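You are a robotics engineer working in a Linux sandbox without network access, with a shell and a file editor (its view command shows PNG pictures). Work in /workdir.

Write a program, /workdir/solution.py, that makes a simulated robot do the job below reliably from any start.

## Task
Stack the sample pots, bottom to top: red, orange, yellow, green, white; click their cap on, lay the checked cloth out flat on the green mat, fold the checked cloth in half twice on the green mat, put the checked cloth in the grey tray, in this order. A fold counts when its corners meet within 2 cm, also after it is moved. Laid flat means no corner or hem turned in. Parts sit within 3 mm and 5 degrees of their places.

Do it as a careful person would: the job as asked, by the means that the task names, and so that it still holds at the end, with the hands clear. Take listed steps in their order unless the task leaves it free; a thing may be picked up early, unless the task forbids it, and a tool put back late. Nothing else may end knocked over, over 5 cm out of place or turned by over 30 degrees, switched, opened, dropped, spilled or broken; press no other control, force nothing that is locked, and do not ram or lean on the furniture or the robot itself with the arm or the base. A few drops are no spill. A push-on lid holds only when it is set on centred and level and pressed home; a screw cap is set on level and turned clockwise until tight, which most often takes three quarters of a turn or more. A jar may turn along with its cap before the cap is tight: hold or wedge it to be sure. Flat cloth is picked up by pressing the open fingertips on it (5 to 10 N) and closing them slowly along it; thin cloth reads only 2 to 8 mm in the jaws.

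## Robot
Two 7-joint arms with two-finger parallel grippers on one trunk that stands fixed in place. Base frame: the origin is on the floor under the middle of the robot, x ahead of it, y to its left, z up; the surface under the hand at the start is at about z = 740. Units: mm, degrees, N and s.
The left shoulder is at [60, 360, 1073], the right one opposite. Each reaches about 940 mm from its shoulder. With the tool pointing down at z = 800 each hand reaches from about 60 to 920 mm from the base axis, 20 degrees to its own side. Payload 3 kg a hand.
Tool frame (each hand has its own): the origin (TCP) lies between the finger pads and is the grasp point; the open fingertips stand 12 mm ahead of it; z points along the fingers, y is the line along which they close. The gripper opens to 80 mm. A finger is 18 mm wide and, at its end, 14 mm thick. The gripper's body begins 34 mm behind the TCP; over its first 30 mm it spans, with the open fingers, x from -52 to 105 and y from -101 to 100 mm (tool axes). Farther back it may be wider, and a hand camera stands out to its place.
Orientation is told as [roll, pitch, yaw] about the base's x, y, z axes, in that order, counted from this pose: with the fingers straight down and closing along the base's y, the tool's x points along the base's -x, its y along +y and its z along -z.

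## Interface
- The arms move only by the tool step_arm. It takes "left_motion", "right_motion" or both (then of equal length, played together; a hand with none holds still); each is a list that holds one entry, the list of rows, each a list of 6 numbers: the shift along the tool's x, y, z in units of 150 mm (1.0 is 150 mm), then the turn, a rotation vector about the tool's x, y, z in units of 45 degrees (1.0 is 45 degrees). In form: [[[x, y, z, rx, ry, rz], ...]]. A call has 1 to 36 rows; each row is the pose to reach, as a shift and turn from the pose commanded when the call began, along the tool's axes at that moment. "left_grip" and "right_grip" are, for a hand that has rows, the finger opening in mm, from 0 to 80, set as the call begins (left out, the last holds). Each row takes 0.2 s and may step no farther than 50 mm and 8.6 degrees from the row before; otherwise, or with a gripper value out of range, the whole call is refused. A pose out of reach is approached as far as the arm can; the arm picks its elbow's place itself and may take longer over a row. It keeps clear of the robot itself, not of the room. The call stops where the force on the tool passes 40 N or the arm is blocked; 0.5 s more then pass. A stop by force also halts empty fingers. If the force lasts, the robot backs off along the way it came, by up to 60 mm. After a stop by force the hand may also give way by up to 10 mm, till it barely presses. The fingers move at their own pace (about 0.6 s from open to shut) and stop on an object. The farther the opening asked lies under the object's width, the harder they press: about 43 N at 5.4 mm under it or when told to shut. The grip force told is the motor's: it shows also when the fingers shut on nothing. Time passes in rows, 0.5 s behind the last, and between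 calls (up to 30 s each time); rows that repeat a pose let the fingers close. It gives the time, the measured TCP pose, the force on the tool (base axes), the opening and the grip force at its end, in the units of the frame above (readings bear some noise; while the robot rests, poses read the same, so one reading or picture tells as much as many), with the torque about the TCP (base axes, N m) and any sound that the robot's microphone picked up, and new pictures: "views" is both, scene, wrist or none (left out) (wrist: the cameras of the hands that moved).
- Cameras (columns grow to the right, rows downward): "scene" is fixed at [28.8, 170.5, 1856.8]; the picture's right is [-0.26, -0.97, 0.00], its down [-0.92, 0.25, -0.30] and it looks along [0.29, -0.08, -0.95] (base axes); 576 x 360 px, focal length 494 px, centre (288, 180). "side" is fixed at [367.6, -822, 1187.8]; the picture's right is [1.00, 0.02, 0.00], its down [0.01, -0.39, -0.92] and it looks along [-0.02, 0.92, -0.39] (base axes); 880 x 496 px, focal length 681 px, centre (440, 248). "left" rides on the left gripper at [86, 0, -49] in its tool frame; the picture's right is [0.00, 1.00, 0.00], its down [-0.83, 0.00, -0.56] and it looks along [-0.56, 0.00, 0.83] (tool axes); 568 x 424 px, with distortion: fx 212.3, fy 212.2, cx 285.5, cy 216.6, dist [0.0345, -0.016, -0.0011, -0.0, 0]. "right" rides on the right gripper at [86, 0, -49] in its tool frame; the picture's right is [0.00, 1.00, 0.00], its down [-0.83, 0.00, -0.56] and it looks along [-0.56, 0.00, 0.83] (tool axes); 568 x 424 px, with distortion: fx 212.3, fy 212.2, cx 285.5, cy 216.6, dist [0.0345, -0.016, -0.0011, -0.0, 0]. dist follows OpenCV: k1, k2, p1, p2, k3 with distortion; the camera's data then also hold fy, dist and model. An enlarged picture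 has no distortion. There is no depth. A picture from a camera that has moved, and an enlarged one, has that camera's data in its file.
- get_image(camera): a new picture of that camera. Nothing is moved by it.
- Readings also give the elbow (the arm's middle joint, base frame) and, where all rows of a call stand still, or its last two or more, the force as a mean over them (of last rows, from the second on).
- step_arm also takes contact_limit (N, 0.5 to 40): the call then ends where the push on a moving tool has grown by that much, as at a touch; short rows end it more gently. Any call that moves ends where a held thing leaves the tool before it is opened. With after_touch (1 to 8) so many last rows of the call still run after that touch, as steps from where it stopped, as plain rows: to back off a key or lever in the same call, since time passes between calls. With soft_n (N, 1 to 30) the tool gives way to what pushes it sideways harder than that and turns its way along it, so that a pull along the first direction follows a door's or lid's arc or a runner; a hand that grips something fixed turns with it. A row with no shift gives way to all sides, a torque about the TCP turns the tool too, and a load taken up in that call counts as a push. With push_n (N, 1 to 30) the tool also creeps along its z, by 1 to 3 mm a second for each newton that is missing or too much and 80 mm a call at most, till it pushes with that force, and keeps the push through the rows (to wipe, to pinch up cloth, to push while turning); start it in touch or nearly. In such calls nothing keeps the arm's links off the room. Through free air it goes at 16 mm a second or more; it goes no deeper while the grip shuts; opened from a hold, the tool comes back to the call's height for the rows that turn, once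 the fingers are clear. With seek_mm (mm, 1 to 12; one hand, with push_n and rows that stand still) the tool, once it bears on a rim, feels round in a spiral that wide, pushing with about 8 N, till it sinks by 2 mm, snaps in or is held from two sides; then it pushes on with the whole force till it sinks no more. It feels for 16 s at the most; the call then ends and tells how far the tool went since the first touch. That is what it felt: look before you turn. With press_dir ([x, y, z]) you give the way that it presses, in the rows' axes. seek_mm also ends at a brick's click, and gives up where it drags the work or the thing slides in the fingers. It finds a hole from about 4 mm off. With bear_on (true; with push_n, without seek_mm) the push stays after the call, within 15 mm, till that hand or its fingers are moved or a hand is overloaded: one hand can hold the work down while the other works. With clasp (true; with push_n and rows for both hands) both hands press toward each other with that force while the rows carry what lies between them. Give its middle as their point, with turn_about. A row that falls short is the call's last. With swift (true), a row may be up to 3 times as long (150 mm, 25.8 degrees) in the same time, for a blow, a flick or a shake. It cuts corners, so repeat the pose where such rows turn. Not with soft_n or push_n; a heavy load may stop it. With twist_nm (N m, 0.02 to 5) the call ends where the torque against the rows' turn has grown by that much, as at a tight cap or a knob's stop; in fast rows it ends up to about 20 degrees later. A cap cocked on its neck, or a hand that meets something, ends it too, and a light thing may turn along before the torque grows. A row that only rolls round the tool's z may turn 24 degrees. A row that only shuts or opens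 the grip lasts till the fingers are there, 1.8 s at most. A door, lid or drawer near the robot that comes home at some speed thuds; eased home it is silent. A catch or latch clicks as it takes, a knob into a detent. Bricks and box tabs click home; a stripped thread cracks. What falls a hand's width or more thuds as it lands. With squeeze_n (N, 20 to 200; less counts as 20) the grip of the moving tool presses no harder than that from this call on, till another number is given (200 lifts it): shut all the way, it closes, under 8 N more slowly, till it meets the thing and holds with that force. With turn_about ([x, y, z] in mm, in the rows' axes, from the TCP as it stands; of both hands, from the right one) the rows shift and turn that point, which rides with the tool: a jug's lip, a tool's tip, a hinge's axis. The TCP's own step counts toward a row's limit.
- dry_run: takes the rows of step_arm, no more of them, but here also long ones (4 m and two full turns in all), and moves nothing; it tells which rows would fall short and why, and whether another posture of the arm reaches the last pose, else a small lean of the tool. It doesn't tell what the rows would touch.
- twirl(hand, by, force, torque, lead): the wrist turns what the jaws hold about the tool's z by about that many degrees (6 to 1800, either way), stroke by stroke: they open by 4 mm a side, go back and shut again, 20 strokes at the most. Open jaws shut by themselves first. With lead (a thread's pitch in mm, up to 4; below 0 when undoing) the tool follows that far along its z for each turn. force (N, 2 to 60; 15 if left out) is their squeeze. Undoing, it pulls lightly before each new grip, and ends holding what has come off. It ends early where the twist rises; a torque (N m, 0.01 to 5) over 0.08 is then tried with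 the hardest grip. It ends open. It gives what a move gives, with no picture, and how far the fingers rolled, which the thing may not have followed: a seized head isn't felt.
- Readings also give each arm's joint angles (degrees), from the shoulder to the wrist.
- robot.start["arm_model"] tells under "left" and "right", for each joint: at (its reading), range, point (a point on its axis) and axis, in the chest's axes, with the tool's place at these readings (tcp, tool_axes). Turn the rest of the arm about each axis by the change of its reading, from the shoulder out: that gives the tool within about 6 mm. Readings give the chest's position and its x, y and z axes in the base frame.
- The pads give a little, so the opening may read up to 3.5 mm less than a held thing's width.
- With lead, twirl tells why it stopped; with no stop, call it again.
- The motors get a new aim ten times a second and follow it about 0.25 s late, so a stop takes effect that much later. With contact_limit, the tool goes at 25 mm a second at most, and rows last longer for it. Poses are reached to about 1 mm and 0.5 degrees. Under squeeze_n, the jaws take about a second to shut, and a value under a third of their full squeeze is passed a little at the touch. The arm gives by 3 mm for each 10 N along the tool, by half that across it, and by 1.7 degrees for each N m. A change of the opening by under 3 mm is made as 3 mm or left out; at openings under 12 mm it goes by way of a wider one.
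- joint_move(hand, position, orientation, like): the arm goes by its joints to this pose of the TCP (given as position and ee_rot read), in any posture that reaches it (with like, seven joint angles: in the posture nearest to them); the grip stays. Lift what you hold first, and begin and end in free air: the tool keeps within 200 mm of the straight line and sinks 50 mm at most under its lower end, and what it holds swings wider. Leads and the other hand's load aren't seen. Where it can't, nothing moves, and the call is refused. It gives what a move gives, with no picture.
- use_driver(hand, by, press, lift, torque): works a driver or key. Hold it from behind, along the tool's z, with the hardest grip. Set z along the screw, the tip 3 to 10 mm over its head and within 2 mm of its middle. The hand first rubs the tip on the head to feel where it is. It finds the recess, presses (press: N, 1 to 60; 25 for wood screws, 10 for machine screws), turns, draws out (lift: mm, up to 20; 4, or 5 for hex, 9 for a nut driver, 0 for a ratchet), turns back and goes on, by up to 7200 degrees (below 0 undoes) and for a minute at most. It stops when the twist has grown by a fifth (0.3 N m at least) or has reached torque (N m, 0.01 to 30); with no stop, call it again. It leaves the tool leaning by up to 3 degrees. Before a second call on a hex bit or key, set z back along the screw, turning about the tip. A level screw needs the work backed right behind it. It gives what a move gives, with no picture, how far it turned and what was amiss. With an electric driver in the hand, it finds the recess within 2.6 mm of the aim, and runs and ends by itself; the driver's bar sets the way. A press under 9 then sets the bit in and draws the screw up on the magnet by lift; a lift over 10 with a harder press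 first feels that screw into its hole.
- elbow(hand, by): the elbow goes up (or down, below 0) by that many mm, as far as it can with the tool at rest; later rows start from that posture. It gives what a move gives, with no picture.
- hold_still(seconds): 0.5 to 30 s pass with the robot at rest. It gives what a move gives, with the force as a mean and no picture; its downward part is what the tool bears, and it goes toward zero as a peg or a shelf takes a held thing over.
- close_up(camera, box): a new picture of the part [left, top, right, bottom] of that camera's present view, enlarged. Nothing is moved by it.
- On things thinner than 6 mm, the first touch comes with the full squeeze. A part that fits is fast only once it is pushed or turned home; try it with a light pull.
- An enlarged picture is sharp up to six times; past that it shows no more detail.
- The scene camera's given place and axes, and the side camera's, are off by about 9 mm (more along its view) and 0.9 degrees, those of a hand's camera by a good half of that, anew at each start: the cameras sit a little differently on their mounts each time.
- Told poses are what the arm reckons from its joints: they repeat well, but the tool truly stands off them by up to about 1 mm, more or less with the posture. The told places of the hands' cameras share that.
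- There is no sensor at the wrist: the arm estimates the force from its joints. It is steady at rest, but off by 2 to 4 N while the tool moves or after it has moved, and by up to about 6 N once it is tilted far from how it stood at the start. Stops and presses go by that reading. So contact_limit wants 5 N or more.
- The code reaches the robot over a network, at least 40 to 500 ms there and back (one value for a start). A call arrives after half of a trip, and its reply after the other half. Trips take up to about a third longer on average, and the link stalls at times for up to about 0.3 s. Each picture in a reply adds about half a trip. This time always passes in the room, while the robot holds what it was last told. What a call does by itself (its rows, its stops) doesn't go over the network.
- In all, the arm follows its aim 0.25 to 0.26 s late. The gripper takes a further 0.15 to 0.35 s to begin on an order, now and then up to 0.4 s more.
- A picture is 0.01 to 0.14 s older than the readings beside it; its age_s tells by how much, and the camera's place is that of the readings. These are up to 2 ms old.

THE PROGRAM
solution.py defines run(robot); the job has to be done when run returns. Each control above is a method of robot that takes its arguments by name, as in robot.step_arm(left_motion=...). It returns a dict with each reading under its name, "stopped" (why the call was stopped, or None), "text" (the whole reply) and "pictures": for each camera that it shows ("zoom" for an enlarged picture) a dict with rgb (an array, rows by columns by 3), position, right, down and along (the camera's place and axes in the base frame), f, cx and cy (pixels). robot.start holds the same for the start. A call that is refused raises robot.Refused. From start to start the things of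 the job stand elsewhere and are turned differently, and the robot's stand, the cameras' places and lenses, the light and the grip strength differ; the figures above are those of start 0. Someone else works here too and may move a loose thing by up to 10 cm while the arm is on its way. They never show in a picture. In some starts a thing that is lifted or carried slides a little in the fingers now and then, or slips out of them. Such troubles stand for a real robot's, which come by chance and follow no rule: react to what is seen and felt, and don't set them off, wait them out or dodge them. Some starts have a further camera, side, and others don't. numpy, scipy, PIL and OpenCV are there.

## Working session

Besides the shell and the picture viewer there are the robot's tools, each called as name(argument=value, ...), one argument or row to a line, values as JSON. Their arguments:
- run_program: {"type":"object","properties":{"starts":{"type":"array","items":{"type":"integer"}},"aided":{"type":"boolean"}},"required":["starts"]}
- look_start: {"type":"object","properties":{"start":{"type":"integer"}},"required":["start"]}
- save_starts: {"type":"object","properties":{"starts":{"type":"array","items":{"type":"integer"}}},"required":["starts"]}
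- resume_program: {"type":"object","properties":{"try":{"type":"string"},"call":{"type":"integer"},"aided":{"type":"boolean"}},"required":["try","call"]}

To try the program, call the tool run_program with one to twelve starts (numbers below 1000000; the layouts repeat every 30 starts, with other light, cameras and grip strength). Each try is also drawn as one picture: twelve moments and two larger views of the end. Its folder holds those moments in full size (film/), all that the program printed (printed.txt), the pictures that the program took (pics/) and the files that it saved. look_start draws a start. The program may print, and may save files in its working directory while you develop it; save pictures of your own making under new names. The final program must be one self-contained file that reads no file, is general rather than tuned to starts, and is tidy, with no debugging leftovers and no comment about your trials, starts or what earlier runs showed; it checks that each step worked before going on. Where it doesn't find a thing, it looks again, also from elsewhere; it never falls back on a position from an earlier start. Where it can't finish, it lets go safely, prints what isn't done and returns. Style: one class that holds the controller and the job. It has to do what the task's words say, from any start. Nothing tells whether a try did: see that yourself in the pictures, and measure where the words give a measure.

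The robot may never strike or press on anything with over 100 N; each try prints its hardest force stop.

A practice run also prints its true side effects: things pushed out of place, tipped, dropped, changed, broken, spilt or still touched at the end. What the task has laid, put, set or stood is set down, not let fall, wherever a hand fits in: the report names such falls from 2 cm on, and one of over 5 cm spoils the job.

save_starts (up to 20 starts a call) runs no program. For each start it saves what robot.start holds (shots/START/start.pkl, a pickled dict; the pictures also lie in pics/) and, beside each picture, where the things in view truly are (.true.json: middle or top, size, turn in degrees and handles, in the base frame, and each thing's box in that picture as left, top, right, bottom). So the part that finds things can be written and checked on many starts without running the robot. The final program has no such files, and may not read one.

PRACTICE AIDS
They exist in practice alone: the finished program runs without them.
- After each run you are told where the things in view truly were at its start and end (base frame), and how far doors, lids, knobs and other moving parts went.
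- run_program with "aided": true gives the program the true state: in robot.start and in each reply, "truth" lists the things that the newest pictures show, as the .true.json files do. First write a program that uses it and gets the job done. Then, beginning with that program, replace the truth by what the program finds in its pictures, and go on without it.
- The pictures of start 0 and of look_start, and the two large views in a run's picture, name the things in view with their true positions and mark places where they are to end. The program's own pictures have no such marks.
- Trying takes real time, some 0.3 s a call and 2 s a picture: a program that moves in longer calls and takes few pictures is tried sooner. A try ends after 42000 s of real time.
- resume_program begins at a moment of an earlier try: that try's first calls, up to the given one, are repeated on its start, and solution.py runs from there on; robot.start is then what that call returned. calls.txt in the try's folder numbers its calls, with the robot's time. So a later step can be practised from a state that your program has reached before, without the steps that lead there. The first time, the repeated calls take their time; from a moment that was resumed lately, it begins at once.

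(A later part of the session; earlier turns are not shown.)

View /workdir/pics/m.png

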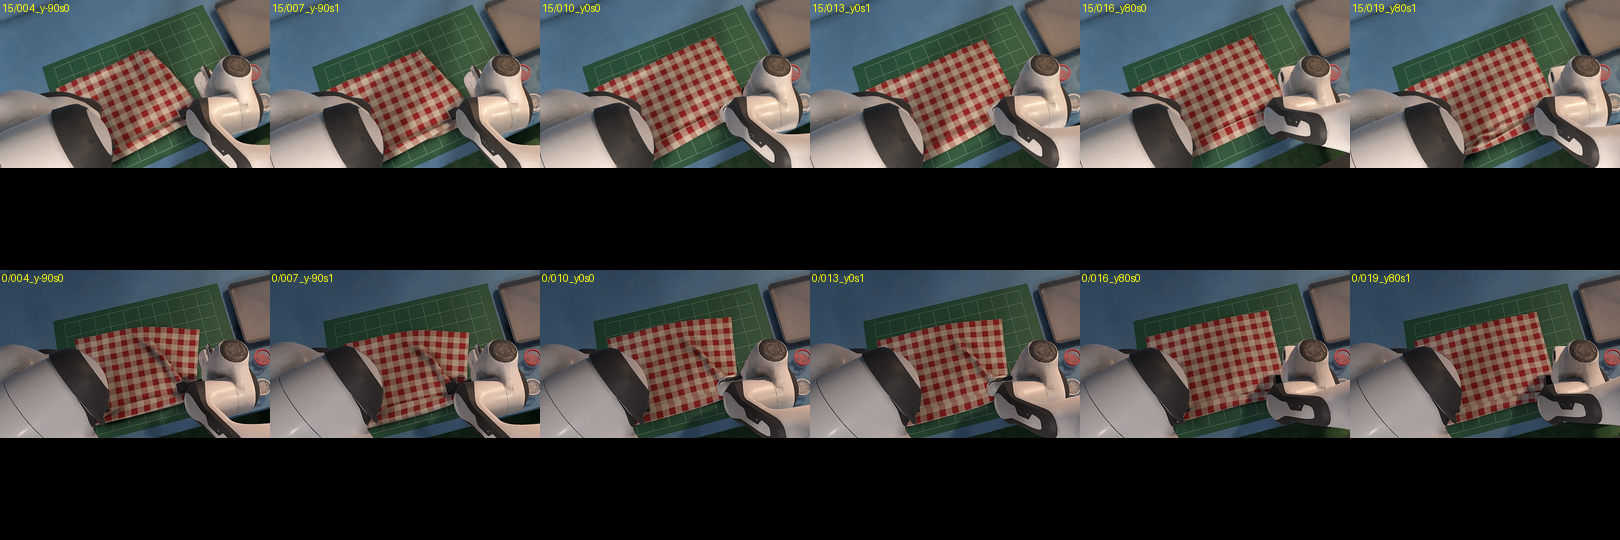

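```bash
cd /workdir && for r in 021 022; do sed -n '/^def run/,$p' runs/${r}_start7/solution.py | cut -c1-230; echo; done; grep -n -A14 "def bite\|def drag\|def pinch" runs/021_start7/solution.py | cut -c1-200 | head -50
```

```text
def run(robot):
    b=D(robot)
    b.press({'left':(V(560,480),ori(3,0,0)),'right':(V(560,220),ori(0,15,-90))},opening=20,depth=1)
    b.move({h:(b.cmd[h][0]+V(35,0,0),None) for h in H},step=4,tag='drag')
    c=b.cl()
    i=np.argsort(-c[:,0]); near=dict(zip(H,sorted(i[:2],key=lambda k:-c[k,1]))); far=dict(zip(H,sorted(i[2:],key=lambda k:-c[k,1])))
    X=V(-1,0,0); Z=V(0,0,1); R={h:ori(0,15,90*SG[h]) for h in H}
    bite(b,{h:(c[near[h]]+V(0,-10*SG[h],0),R[h],X) for h in H},a=20); c=b.cl()
    p0={h:b.pos(h) for h in H}; p1={h:P(c[far[h]]-18*X+V(0,-10*SG[h],0),745)+tipoff(R[h]) for h in H}
    b.move({h:[(p0[h]+20*X+40*Z,R[h]),(P((p0[h]+p1[h])/2,755+140),R[h])] for h in H},step=25,tag='peak',grip=0); b.cl()
    b.move({h:(p1[h]-50*X+50*Z,R[h]) for h in H},step=20,tag='near'); c=b.cl()
    p1={h:P(c[far[h]]-18*X+V(0,-10*SG[h],0),745)+tipoff(R[h]) for h in H}
    b.move({h:(p1[h],R[h]) for h in H},step=12,tag='down'); b.cl()
    b.shot('downL','left')
    b.move({h:(None,None) for h in H},grip=14); b.cl()
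    b.move({h:(p1[h]+45*X,None) for h in H},step=8); b.cl()
    c=b.top('fold1')
    h='left'; Y=V(0,-1,0); Q=ori(0,0,0)
    xm=c[:,0].mean()+75; yl=c[:,1].max(); yr=c[:,1].min()
    b.move({'right':(V(450,-350,1000),None)})
    bite(b,{h:(V(xm,yl,740),Q,Y)},a=30,roll=2.5); c=b.cl(); yr=c[:,1].min()
    b.shot('pinch2',h)
    p0=b.pos(h); p1=V(xm,yr+24,759)
    b.move({h:[(p0+V(0,-20,40),Q),(P((p0+p1)/2,755+160),Q)]},step=25,tag='peak',grip=0); b.cl()
    zoom_at(b,'peak','side',V(xm,350,820),150)
    b.move({h:(p1+V(0,50,50),Q)},step=20,tag='near'); c=b.cl()
    zoom_at(b,'near','side',V(xm,200,780),100)
    b.move({h:(p1,Q)},step=12,tag='down'); b.cl()
    zoom_at(b,'down','side',V(xm,200,780),100)
    b.move({h:(None,None)},grip=16); b.cl()
    b.move({h:(p1+V(0,-50,0),None)},step=8); b.cl()
    b.top('fold2')
    zoom_at(b,'end','side',V(xm,200,780),100)

def run(robot):
    b=D(robot); h='right'
    b.move({'left':(V(500,560,1000),ori())})
    Q=ori(0,0,0); Y=V(0,1,0)
    b.press({h:(V(425,200),ori(0,0,90))},opening=70,depth=0.5)
    b.move({h:(b.cmd[h][0]+V(165,0,0),None)},step=10,tag='drag')
    c=b.cl(); xm=c[:,0].mean()+80
    bite(b,{h:(V(xm,c[:,1].min(),740),Q,Y)},a=42,roll=3.2); c=b.cl()
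    b.shot('pinch',h)
    p0=b.pos(h); p1=V(582,-67,764)+95*V(-.208,-.978,0); Q1=ori(0,0,-12)
    b.move({h:[(p0+V(0,15,50),Q),(p0+V(0,0,90),Q)]},step=15,tag='up',grip=0); b.cl()
    b.shot('up',h)
    b.move({h:[(V(590,-30,850),Q1),(p1+V(10,45,50),Q1)]},step=20,tag='over'); b.cl()
    b.shot('over',h); zoom_at(b,'over','side',V(580,-60,780),130)
    b.move({h:(p1,Q1)},step=10,tag='down'); b.cl()
    b.shot('down',h)
    b.move({h:(None,None)},grip=22); b.cl()
    b.move({h:(p1+V(0,0,120),None)},step=15); b.cl()
    zoom_at(b,'end','side',V(580,-60,760),110)
    b.move({h:(V(600,-67,950),ori(0,25,0))}); b.shot('end',h)

144:    def pinch(s,g,opening=36,depth=2.0,**k):
145-        s.press(g,opening,depth)
146-        s.move({h:(None,None) for h in g},grip=0,tag='shut',**k)
147-    def shot(s,name,cam,box=None):
148-        o=s.call('close_up',camera=cam,box=box) if box else s.call('get_image',camera=cam)
149-        cv2.imwrite(f'{s.n:02d}_{name}.png',list(o['pictures'].values())[0]['rgb'][...,::-1]); s.n+=1
150-    def top(s,name):
151-        my=s.my
152-        s.move({h:[(V(*s.cmd[h][0][:2],max(860,s.cmd[h][0][2])),None),g] for h,g in(('left',([500,my,1130],ori(0,20,0))),('right',([450,my-400,1000],ori())))})
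153-        p=s.call('close_up',camera='left',box=[115,20,455,275])['pictures']['zoom']
154-        im,seen=top_view(p,(250,my-310),(750,my+310),740)
155-        cv2.imwrite(f'{s.n:02d}_{name}.png',im[...,::-1]); s.n+=1
156-        return s.cl(name)
157-H=('left','right'); SG={'left':1,'right':-1}
158-def tipoff(R):
--
196:def bite(b,g,a=26,gap=13,roll=1.2,depth=3.5):
197-    o=b.nip({h:(p+inw*(a-gap)/2,rolled(R,inw,roll),inw) for h,(p,R,inw) in g.items()},opening=a+gap,depth=depth)
198-    assert all(o[h+'_opening']>0.5 for h in g)
199:def bite(b,g,a=26,gap=8,roll=1.5,depth=2.0,stp=5):
200-    R={h:rolled(R,inw,roll) for h,(p,R,inw) in g.items()}
201-    at={h:P(p,740)+inw*(a-gap)/2+tipoff(R[h]) for h,(p,_,inw) in g.items()}
202-    b.move({h:[(P(b.cmd[h][0],max(860,b.cmd[h][0][2])),None),(P(at[h],860),R[h]),(at[h]+V(0,0,14),None)] for h in g},grip=a+gap,squeeze_n=200,tag='over')
203-    z={}
204-    for h in g: b.move({h:(at[h]-V(0,0,6),R[h])},contact_limit=5,step=1.5,tag='touch'); z[h]=b.pos(h)[2]
205-    goal={h:(P(at[h],z[h]-depth),R[h]) for h in g}
206-    b.move(goal,step=1.5,tag='press')
207-    for w in list(np.arange(a+gap-stp,11,-stp))+[0]:
208-        o=b.move(goal,grip=float(w),tag='shut' if w==0 else '')
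209-    b.cl('shut')
210-    assert all(o[h+'_opening']>0.5 for h in g)
211-def which(robot): return {5615: 0, 5252: 1, 5414: 2, 5656: 3, 5476: 4, 4774: 5, 5011: 6, 3888: 7, 4076: 8, 3931: 9, 5130: 10, 3314: 11, 4001: 12, 4624: 13, 4498: 14, 5477: 15, 4582: 16, 4742: 17, 
212-def run(robot):
213-    b=D(robot)
```

```bash
cd /workdir && sed -n 1,40p src/f_pots.py
```

```text
    # The pots

    def survey(self, *offsets):
        """Brings the right hand's camera over one place after the other, given from the mat, and yields them."""
        for offset in offsets:
            middle = self.mat + at(offset, 0)
            self.travel({"right": [self.raised("right", 990), (middle + [60, -20, 300], tool(0, 28))]}, grip=80)
            self.untwist("right")
            yield middle

    def locate_tray(self):
        for middle in self.survey((100, -420), (30, -380), (130, -330)):
            self.tray = find_rectangle(self.picture("right"), tray_coloured, middle + TRAY_RIM * Z,
                                       range(-30, 31, 2), TRAY)
            if self.tray:
                return
        raise GiveUp("the grey tray was not found")

    def locate_parts(self, names):
        """The tops of the parts that are still loose; the first of the names has to be among them."""
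        parts = []
        for middle in self.survey((-80, -400), (100, -440), (-100, -200), (-160, -470)):
            for top, looks in find_parts(self.picture("right", [130, 20, 440, 250]), middle, (200, 260)):
                known = [other for other, _ in parts] + self.stack[:1]
                if all(np.linalg.norm((top - other)[:2]) > 45 for other in known):
                    parts.append((top + TRAY_FLOOR * Z * (outside(top, *self.tray) < 0), looks))
            tops = name_parts(parts, names)
            if len(tops) == len(names):
                return tops
        raise Setback("not all loose pots were found")

    def room_round(self, points, tops):
        """How far these points are from the tray's rim and from the pots with these tops."""
        return min([np.abs(outside(points, *self.tray) + 3).min() - 3]
                   + [np.linalg.norm((points - top)[..., :2], axis=-1).min() - POT_RADIUS for top in tops])

    def sight(self, name, top, axes):
        """Measures a top from close by, always from the same place beside it so that errors cancel.

        Returns its place on the expected level, and how much higher it seems to be.
```

```bash
cd /workdir; wc -l src/*.py dev/*; cat src/a_head.py src/b_cam.py
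```

```text
   87 src/a_head.py
  163 src/b_cam.py
   71 src/c_pots.py
   78 src/d_cloth.py
  128 src/e_core.py
  140 src/f_pots.py
  185 src/g_spread.py
    2 dev/L
   53 dev/base0.py
   87 dev/cl0.py
   53 dev/dbg.py
    2 dev/ev.sh
    2 dev/h0.txt
    1 dev/last.sh
   10 dev/ld.py
    4 dev/lg.sh
    2 dev/mk.sh
   13 dev/mont.py
   14 dev/pin.py
    6 dev/r_pots.py
    5 dev/r_spread.py
   14 dev/res.py
   13 dev/rows.py
    4 dev/sub.py
    9 dev/t1.py
   31 dev/t2.py
   27 dev/t3.py
   15 dev/t4.py
   20 dev/t5.py
    6 dev/t6.py
   19 dev/t7.py
    4 dev/t8.py
   14 dev/tops.py
   70 dev/v0.py
    1 dev/which.py
   14 dev/z.py
 1367 total
"""Stacks and caps the sample pots, then spreads the checked cloth, folds it twice and puts it in the tray.

Everything is found with the hand cameras, whose mounts are first calibrated on the grid of the mat.
Lengths are in mm, angles in degrees, and places in the base frame.
"""
from itertools import permutations

import cv2
import numpy as np
from scipy import ndimage, optimize
from scipy.spatial.transform import Rotation

HANDS = ("left", "right")
SIDE = {"left": 1, "right": -1}
X, Y, Z = np.eye(3)
SHOULDER = {hand: 60 * X + 360 * SIDE[hand] * Y for hand in HANDS}
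SWIFT = 148.0           # the length of a row in a fling
FINGER_LINE = 0.24      # the fingers hide what lies lower than this in a hand picture (tangent of the angle)

TABLE = 740.0
MAT = np.array([440.0, 570.0])
MAT_GRID = 50.0
TRAY = np.array([230.0, 260.0])
TRAY_RIM, TRAY_FLOOR = 30.0, 4.0

# The parts of the stack from the bottom up, with their looks as looks_of tells them.
PARTS = {"red": (1.0, 0.0, 0), "orange": (0.45, -0.5, 0), "yellow": (0.1, -0.75, 0), "green": (-0.15, -0.75, 0),
         "white": (0.08, -0.1, 0), "cap": (0.0, 0.0, 1)}
POT_RADIUS, POT_HEIGHT, CAP_HEIGHT, NESTING = 26.0, 40.0, 17.0, 6.0

LONG, SHORT, CHECK_PERIOD = 412.0, 354.0, 40.0
HEM_INSET = 30.0        # how far from its corners a hem is held


class Setback(Exception):
    """A step did not work, but may be tried again."""


class GiveUp(Exception):
    """The job cannot be finished."""


# Geometry

def at(point, height):
    return np.array([point[0], point[1], height], float)


def unit(vector):
    return vector / np.linalg.norm(vector)


def heading(angle):
    return np.cos(np.radians(angle)) * X + np.sin(np.radians(angle)) * Y


def bearing(vector):
    return np.degrees(np.arctan2(vector[1], vector[0]))


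def nearest_turn(angle, wanted, period):
    return wanted + (angle - wanted + period / 2) % period - period / 2


def turn(rotation_vector):
    return Rotation.from_rotvec(rotation_vector, degrees=True).as_matrix()


def turn_between(first, second):
    return Rotation.from_matrix(first.T @ second).as_rotvec(degrees=True)


def tool(yaw=0.0, pitch=0.0, roll=0.0):
    """The tool's axes; a positive pitch leans the hand so that its camera rises."""
    return Rotation.from_euler("xyz", [roll, pitch, yaw], degrees=True).as_matrix() @ np.diag([-1.0, 1.0, -1.0])


def pointed(axes, towards, angle):
    """These axes, leaned so that the fingers point a little towards a level direction."""
    return turn(np.cross(-Z, towards) * angle) @ axes


def tcp_over(point, axes):
    """Where the TCP is when the lowest edges of the fingertips are at this point."""
    return point - 12 * axes[:, 2] + 9 * axes[:, 0] * np.clip(10 * axes[2, 0], -1, 1)


# Pictures

def axes_of(picture):
    return np.array([picture["right"], picture["down"], picture["along"]], float).T


def lens_of(picture):
    matrix = np.array([[picture["f"], 0, picture["cx"] - 0.5],
                       [0, picture.get("fy", picture["f"]), picture["cy"] - 0.5],
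                       [0, 0, 1.0]])
    return matrix, np.asarray(picture.get("dist", np.zeros(5)), float)


def remounted(picture, mount):
    """The picture with its camera shifted and turned by the six numbers of a mount's error."""
    axes = axes_of(picture)
    right, down, along = (axes @ turn(mount[3:])).T
    return dict(picture, position=picture["position"] + axes @ mount[:3], right=right, down=down, along=along)


def project(picture, points):
    """The pixels of these points, and which of them are in free view."""
    local = (np.asarray(points, float) - picture["position"]) @ axes_of(picture)
    depth = np.maximum(local[..., 2], 1.0)
    x, y = local[..., 0] / depth, local[..., 1] / depth
    matrix, (k1, k2, p1, p2, k3) = lens_of(picture)
    r2 = np.minimum(x * x + y * y, 3.0)
    radial = 1 + r2 * (k1 + r2 * (k2 + r2 * k3))
    u = matrix[0, 0] * (x * radial + 2 * p1 * x * y + p2 * (r2 + 2 * x * x)) + matrix[0, 2]
    v = matrix[1, 1] * (y * radial + 2 * p2 * x * y + p1 * (r2 + 2 * y * y)) + matrix[1, 2]
    rows, cols = picture["rgb"].shape[:2]
    seen = (local[..., 2] > 1) & (u >= 0) & (u <= cols - 1) & (v >= 0) & (v <= rows - 1) & (y < FINGER_LINE)
    return np.stack([u, v], -1), seen


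def colours_at(picture, points):
    """The colours that the picture shows at a two-dimensional array of points, and which are in free view."""
    pixels, seen = project(picture, points)
    return cv2.remap(picture["rgb"], pixels.astype(np.float32), None, cv2.INTER_LINEAR,
                     borderMode=cv2.BORDER_REPLICATE), seen


def local_rays(picture, pixels):
    flat = cv2.undistortPoints(np.asarray(pixels, float).reshape(-1, 1, 2), *lens_of(picture))[:, 0]
    return np.c_[flat, np.ones(len(flat))]


def on_plane(picture, rays, height):
    ways = rays @ axes_of(picture).T
    return (picture["position"] + ways * ((height - picture["position"][2]) / np.minimum(ways[:, 2:], -1e-3)))[:, :2]


def level_grid(middle, reach, cell=1.0):
    """Points on a level plane round a middle; rows run along x and columns along y."""
    x, y = np.meshgrid(*(np.arange(-r, r + cell / 2, cell) for r in reach), indexing="ij")
    return middle + x[..., None] * X + y[..., None] * Y


def tints(rgb, blur=1.0):
    """How red and how blue each pixel is against its green, whatever its brightness."""
    light = np.log(cv2.GaussianBlur(rgb.astype(np.float32), (0, 0), blur) + 6)
    return light[..., 0] - light[..., 1], light[..., 2] - light[..., 1]


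def disc(radius):
    return cv2.getStructuringElement(cv2.MORPH_ELLIPSE, (2 * radius + 1,) * 2)


def peak(values):
    return np.unravel_index(np.argmax(values), values.shape)


def correlate(values, pattern):
    return cv2.filter2D(values.astype(np.float32), -1, pattern.astype(np.float32), borderType=cv2.BORDER_CONSTANT)


# Mat and tray

def mat_coloured(rgb):
    red, blue = tints(rgb, 2.0)
    return (red < -0.12) & (blue < -0.06)


def tray_coloured(rgb):
    red, blue = tints(rgb)
    return (red > -0.2) & (red - blue > -0.22)


def outside(points, middle, angle, size):
    """How far points lie outside a level rectangle, seen from above; negative within it."""
    return (np.abs((points - middle) @ turn(angle * Z))[..., :2] - size / 2).max(-1)


def find_rectangle(picture, coloured, middle, angles, size):
    """The middle, turn and size of a rectangle that has this colour and none of it round about, or None."""
    cell = 3
    grid = level_grid(middle, size, cell)
    rgb, seen = colours_at(picture, grid)
    signs = np.where(coloured(rgb), 1, -1) * seen
    best, clearest = None, 0.5
    for angle in angles:
        distance = outside(level_grid(0 * Z, (360, 360), cell), 0 * Z, angle, size)
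        pattern = -distance * np.exp(-(distance / 16) ** 2)
        match = correlate(signs, pattern) / np.abs(pattern).sum()
        if match.max() > clearest:
            best, clearest = (grid[peak(match)], angle, size), match.max()
    return best


def find_mat(picture):
    found = find_rectangle(picture, mat_coloured, at(picture["position"], TABLE), [0], MAT)
    return found[0] if found else None


def grid_lines(picture, mat):
    """Rays to points on the thin pale lines of the mat, and the base axis that each line runs across."""
    grey = np.log(picture["rgb"].astype(np.float32).sum(2) + 20)
    d = {order: ndimage.gaussian_filter(grey, 1.3, order=order) for order in ((0, 1), (1, 0), (0, 2), (2, 0), (1, 1))}
    angle = 0.5 * np.arctan2(-2 * d[1, 1], d[2, 0] - d[0, 2])
    nx, ny = np.cos(angle), np.sin(angle)
    curve = d[0, 2] * nx * nx + 2 * d[1, 1] * nx * ny + d[2, 0] * ny * ny
    shift = -(d[0, 1] * nx + d[1, 0] * ny) / np.minimum(curve, -1e-6)
    inside = cv2.erode(mat_coloured(picture["rgb"]).astype(np.uint8), disc(4)) > 0
    v, u = np.nonzero(inside & (curve < -0.022) & (np.abs(shift) < 0.55))
    if not len(v):
        return np.zeros((0, 3)), np.zeros(0, int)
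    normals = np.c_[nx[v, u], ny[v, u]]
    pixels = np.c_[u, v] + normals * shift[v, u][:, None]
    rays = local_rays(picture, pixels)
    places = on_plane(picture, rays, TABLE)
    ways = np.abs(on_plane(picture, local_rays(picture, pixels + normals[:, ::-1] * [1, -1]), TABLE) - places)
    steep = np.linalg.norm(places - picture["position"][:2], axis=1) < 1.3 * (picture["position"][2] - TABLE)
    on_mat = (np.abs(places - mat[:2]) < MAT / 2 - 15).all(1)
    good = np.nonzero(on_mat & steep & (ways.min(1) < 0.2 * ways.max(1)))[0]
    good = good[::max(1, len(good) // 500)]
    return rays[good], ways[good].argmin(1)


def fit_mounts(views, mat):
    """The mount errors that bring the grid lines of all (hand, picture) views together, and the worst misfit."""
    lines = [(HANDS.index(hand), picture, *grid_lines(picture, mat)) for hand, picture in views]
    if min(len(rays) for _, _, rays, _ in lines) < 60:
        return None, np.inf

    def misfits(values):
        pitch = MAT_GRID + values[15]
        for index, picture, rays, across in lines:
            places = on_plane(remounted(picture, values[6 * index:6 * index + 6]), rays, TABLE + values[16])
            places = (places - mat[:2]) @ turn(values[14] * Z)[:2, :2] - values[12:14]
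            yield (places[np.arange(len(across)), across] + pitch / 2) % pitch - pitch / 2

    def residuals(values):
        return np.concatenate([*misfits(values), values[:12] * np.tile([0.1, 0.1, 0.1, 1, 1, 1], 2)])

    values = np.zeros(17)
    phases = np.exp(2j * np.pi * residuals(values)[:-12] / MAT_GRID)
    across = np.concatenate([line[3] for line in lines])
    values[12:14] = [np.angle(phases[across == axis].sum()) * MAT_GRID / (2 * np.pi) for axis in (0, 1)]
    for scale in (5, 0.7):
        values = optimize.least_squares(residuals, values, loss="cauchy", f_scale=scale).x
    return dict(zip(HANDS, values[:12].reshape(2, 6))), max(np.median(np.abs(m)) for m in misfits(values))
```

```bash
cd /workdir; cat src/d_cloth.py src/e_core.py
```

```text
# The cloth, as the points of the table that it covers, one to the square mm

def cloth_coloured(rgb):
    red, blue = tints(rgb)
    return (red > -0.06) & (blue > -0.6)


def find_cloth(picture, mat):
    """The largest patch of cloth colour that has red checks all over, or None."""
    grid = level_grid(mat + 2 * Z, (330, 400))
    rgb, seen = colours_at(picture, grid)
    coloured = cloth_coloured(rgb) & seen
    checked = cv2.dilate((coloured & (tints(rgb)[0] > 0.6)).astype(np.uint8), disc(30))
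    patches = ndimage.label(cv2.morphologyEx(checked * coloured, cv2.MORPH_OPEN, disc(2)))[0]
    sizes = np.bincount(patches.ravel(), minlength=2)[1:]
    return grid[ndimage.binary_fill_holes(patches == 1 + sizes.argmax())] if sizes.max() > 3000 else None


def outermost(cloth, direction):
    reach = cloth @ direction
    return cloth[reach > reach.max() - 1].mean(0)


def tip_of(cloth, direction):
    """The tip of the cloth that points farthest in this direction, and the way from it into the cloth."""
    tip = cloth[np.argmax(cloth @ direction)]
    return tip, unit(cloth[np.linalg.norm(cloth - tip, axis=1) < 40].mean(0) - tip)


def clean_corners(picture, cloth):
    """The cloth's tips as (point, inward, score); a corner that lies open, with checks square to its hems, scores 1."""
    steps = np.arange(3, 59, 2.0)
    along, across = np.meshgrid(steps, steps)
    waves = [wave(2 * np.pi * way.ravel() / CHECK_PERIOD) for way in (along, across) for wave in (np.sin, np.cos)]
    checks = np.linalg.qr(np.transpose(waves - np.mean(waves, axis=1, keepdims=True)))[0]
    found = []
    for direction in range(0, 360, 15):
        tip, inward = tip_of(cloth, heading(direction))
        quarters = np.sum(np.linalg.norm(cloth - tip, axis=1) < 50) / (np.pi / 4 * 50 ** 2)
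        for angle in bearing(inward) + np.arange(-8, 9, 4):
            square = tip + along[..., None] * heading(angle - 45) + across[..., None] * heading(angle + 45)
            red = tints(colours_at(picture, square)[0])[0].ravel()
            fit = np.sum((red @ checks) ** 2) / (red.var() * len(red) + 1e-6)
            found.append((tip, heading(angle), fit - 0.5 * abs(quarters - 1.08)))
    found.sort(key=lambda corner: -corner[2])
    return [corner for index, corner in enumerate(found)
            if all(np.linalg.norm(corner[0] - other[0]) > 30 for other in found[:index])]


def corners_of(cloth):
    """The corners of cloth that lies about square to the table, by (far or near, left or right) as signs."""
    return {(x, y): outermost(cloth, unit(x * X + y * Y)) + 1.5 * unit(x * X + y * Y) for x in (1, -1) for y in (1, -1)}


def sides_of(cloth):
    """The lengths of the far and the near side, and those of the left and the right side."""
    corners = corners_of(cloth)
    return (np.array([np.linalg.norm(corners[x, 1] - corners[x, -1]) for x in (1, -1)]),
            np.array([np.linalg.norm(corners[1, y] - corners[-1, y]) for y in (1, -1)]))


def far_long_hem(corners):
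    """The (point, inward) edges for both hands at a long hem that lies open on the cloth's far side, or None."""
    for left, right in permutations([corner for corner in corners if corner[2] > 0.45], 2):
        hem = left[0] - right[0]
        inward = {"left": bearing(left[1]) - 45, "right": bearing(right[1]) + 45}
        squareness = min(heading(angle) @ np.cross(Z, unit(hem)) for angle in inward.values())
        if SHORT + 20 < np.linalg.norm(hem) < LONG + 15 and abs(bearing(hem) - 90) < 25 and squareness > 0.85:
            return {hand: (corner[0] + HEM_INSET * heading(inward[hand] + 90 * SIDE[hand]), heading(inward[hand]))
                    for hand, corner in zip(HANDS, (left, right))}
    return None


def lies_flat(cloth):
    lengths, widths = sides_of(cloth)
    return np.abs(np.r_[lengths - LONG, widths - SHORT]).max() < 12 and len(cloth) > 0.97 * LONG * SHORT


class Job:
    """The controller of both arms and the job that it does."""

    def __init__(self, robot):
        self.robot = robot
        self.state = robot.start
        self.aim = {hand: self.pose(hand) for hand in HANDS}
        self.mount = {hand: np.zeros(6) for hand in HANDS}
        self.mat = self.tray = None
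        self.stack = []
        self.corners = []

    # Moving

    def pose(self, hand):
        roll, pitch, yaw = self.state[hand + "_ee_rot"]
        return np.array(self.state[hand + "_position"], float), tool(yaw, pitch, roll)

    def place(self, hand):
        return self.pose(hand)[0]

    def opening(self, hand):
        return self.state[hand + "_opening"]

    def rows_through(self, ways, step):
        """Evenly spaced poses that take each hand through its waypoints, all hands in step."""
        rows = {hand: [self.aim[hand]] for hand in ways}
        for goals in zip(*ways.values()):
            legs = {hand: (*rows[hand][-1], point - rows[hand][-1][0], turn_between(rows[hand][-1][1], axes))
                    for hand, (point, axes) in zip(ways, goals)}
            count = max(max(np.linalg.norm(shift) / step, np.linalg.norm(spin) / (24 if step == SWIFT else 8))
                        for _, _, shift, spin in legs.values())
            shares = np.linspace(0, 1, max(1, int(np.ceil(count))) + 1)[1:]
            for hand, (point, axes, shift, spin) in legs.items():
                rows[hand] += [(point + share * shift, axes @ turn(share * spin)) for share in shares]
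        return {hand: poses[1:] for hand, poses in rows.items()}

    def move(self, ways, step=40.0, grip=None, rest=0, pressing=False, **options):
        """Takes hands to a (point, axes) pose or through a list of them; returns why it stopped early, or None."""
        ways = {hand: way if isinstance(way, list) else [way] for hand, way in ways.items()}
        rows = self.rows_through({hand: way + way[-1:] * rest for hand, way in ways.items()}, step)
        if grip is not None:
            options.update({hand + "_grip": float(grip) for hand in ways})
        for first in range(0, len(next(iter(rows.values()))), 36):
            for hand in ways:
                origin, frame = self.aim[hand]
                part = rows[hand][first:first + 36]
                options[hand + "_motion"] = [[[*map(float, (point - origin) @ frame / 150),
                                               *map(float, turn_between(frame, axes) / 45)] for point, axes in part]]
                self.aim[hand] = part[-1]
            self.state = self.robot.step_arm(swift=step == SWIFT, **options)
            for hand in ways:
                (point, axes), (aimed_point, aimed_axes) = self.pose(hand), self.aim[hand]
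                astray = np.linalg.norm(point - aimed_point) > 2 or np.linalg.norm(turn_between(axes, aimed_axes)) > 1
                if self.state["stopped"] or (astray and not pressing):
                    self.aim[hand] = point, axes
            if self.state["stopped"]:
                break
        return self.state["stopped"]

    def travel(self, ways, **options):
        """A move that nothing should stop."""
        stopped = self.move(ways, **options)
        if stopped:
            raise Setback(stopped)

    def shifted(self, hand, shift):
        return self.aim[hand][0] + shift, self.aim[hand][1]

    def raised(self, hand, height):
        return self.shifted(hand, Z * max(0.0, height - self.aim[hand][0][2]))

    def set_grip(self, hands, opening, **options):
        return self.move({hand: self.aim[hand] for hand in hands}, grip=opening, **options)

    def untwist(self, hand):
        """Brings the elbow back up if the arm has swung it aside to reach a place near its shoulder."""
        if abs(self.state[hand + "_joint angles"][2]) > 45:
            like = [bearing(self.place(hand) - SHOULDER[hand]), 0, 0, 120, 0, 60, 0]
            try:
                self.state = self.robot.joint_move(hand=hand, position=self.state[hand + "_position"],
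                                                   orientation=self.state[hand + "_ee_rot"], like=[*map(float, like)])
            except self.robot.Refused:
                return
            self.aim[hand] = self.pose(hand)

    # Looking

    def picture(self, hand, box=None):
        reply = self.robot.close_up(camera=hand, box=box) if box else self.robot.get_image(camera=hand)
        return remounted(next(iter(reply["pictures"].values())), self.mount[hand])

    def get_bearings(self):
        """Finds the mat and calibrates both hand cameras on its grid."""
        aside = at((500, -330), 1080), tool()
        for y in (300, 450, 150):
            self.travel({"left": (at((580, y), 1130), tool(0, 24)), "right": aside}, grip=80)
            overview = self.picture("left")
            self.mat = find_mat(overview)
            if self.mat is not None:
                break
        else:
            raise GiveUp("the green mat was not found")
        stations = {"left": [(120, 0, 260, tool(0, 30)), (80, 60, 160, tool(70)), (80, 0, 160, tool()),
                             (80, -30, 160, tool(-90))],
                    "right": [(-20, -220, 240, tool(40, 25)), (-50, -200, 160, tool(120)),
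                              (-20, -200, 160, tool(-30))]}
        for shift in (0 * X, 30 * X + 20 * Z):
            views = []
            for hand, poses in stations.items():
                for *offset, axes in poses:
                    self.travel({hand: (self.mat + offset + shift, axes)})
                    views.append((hand, self.picture(hand)))
                self.park(hand)
            mounts, misfit = fit_mounts(views, self.mat)
            if misfit < 0.8:
                self.mount = mounts
                refined = find_mat(remounted(overview, mounts["left"]))
                self.mat = self.mat if refined is None else refined
                return
        raise GiveUp("the hand cameras could not be calibrated")

    def park(self, *hands):
        spots = {"left": at((500, self.mat[1] + 250), 1050), "right": at((480, self.mat[1] - 480), 1050)}
        for hand in hands:
            self.travel({hand: [self.raised(hand, 880), (spots[hand], tool())]})
            self.untwist(hand)
```

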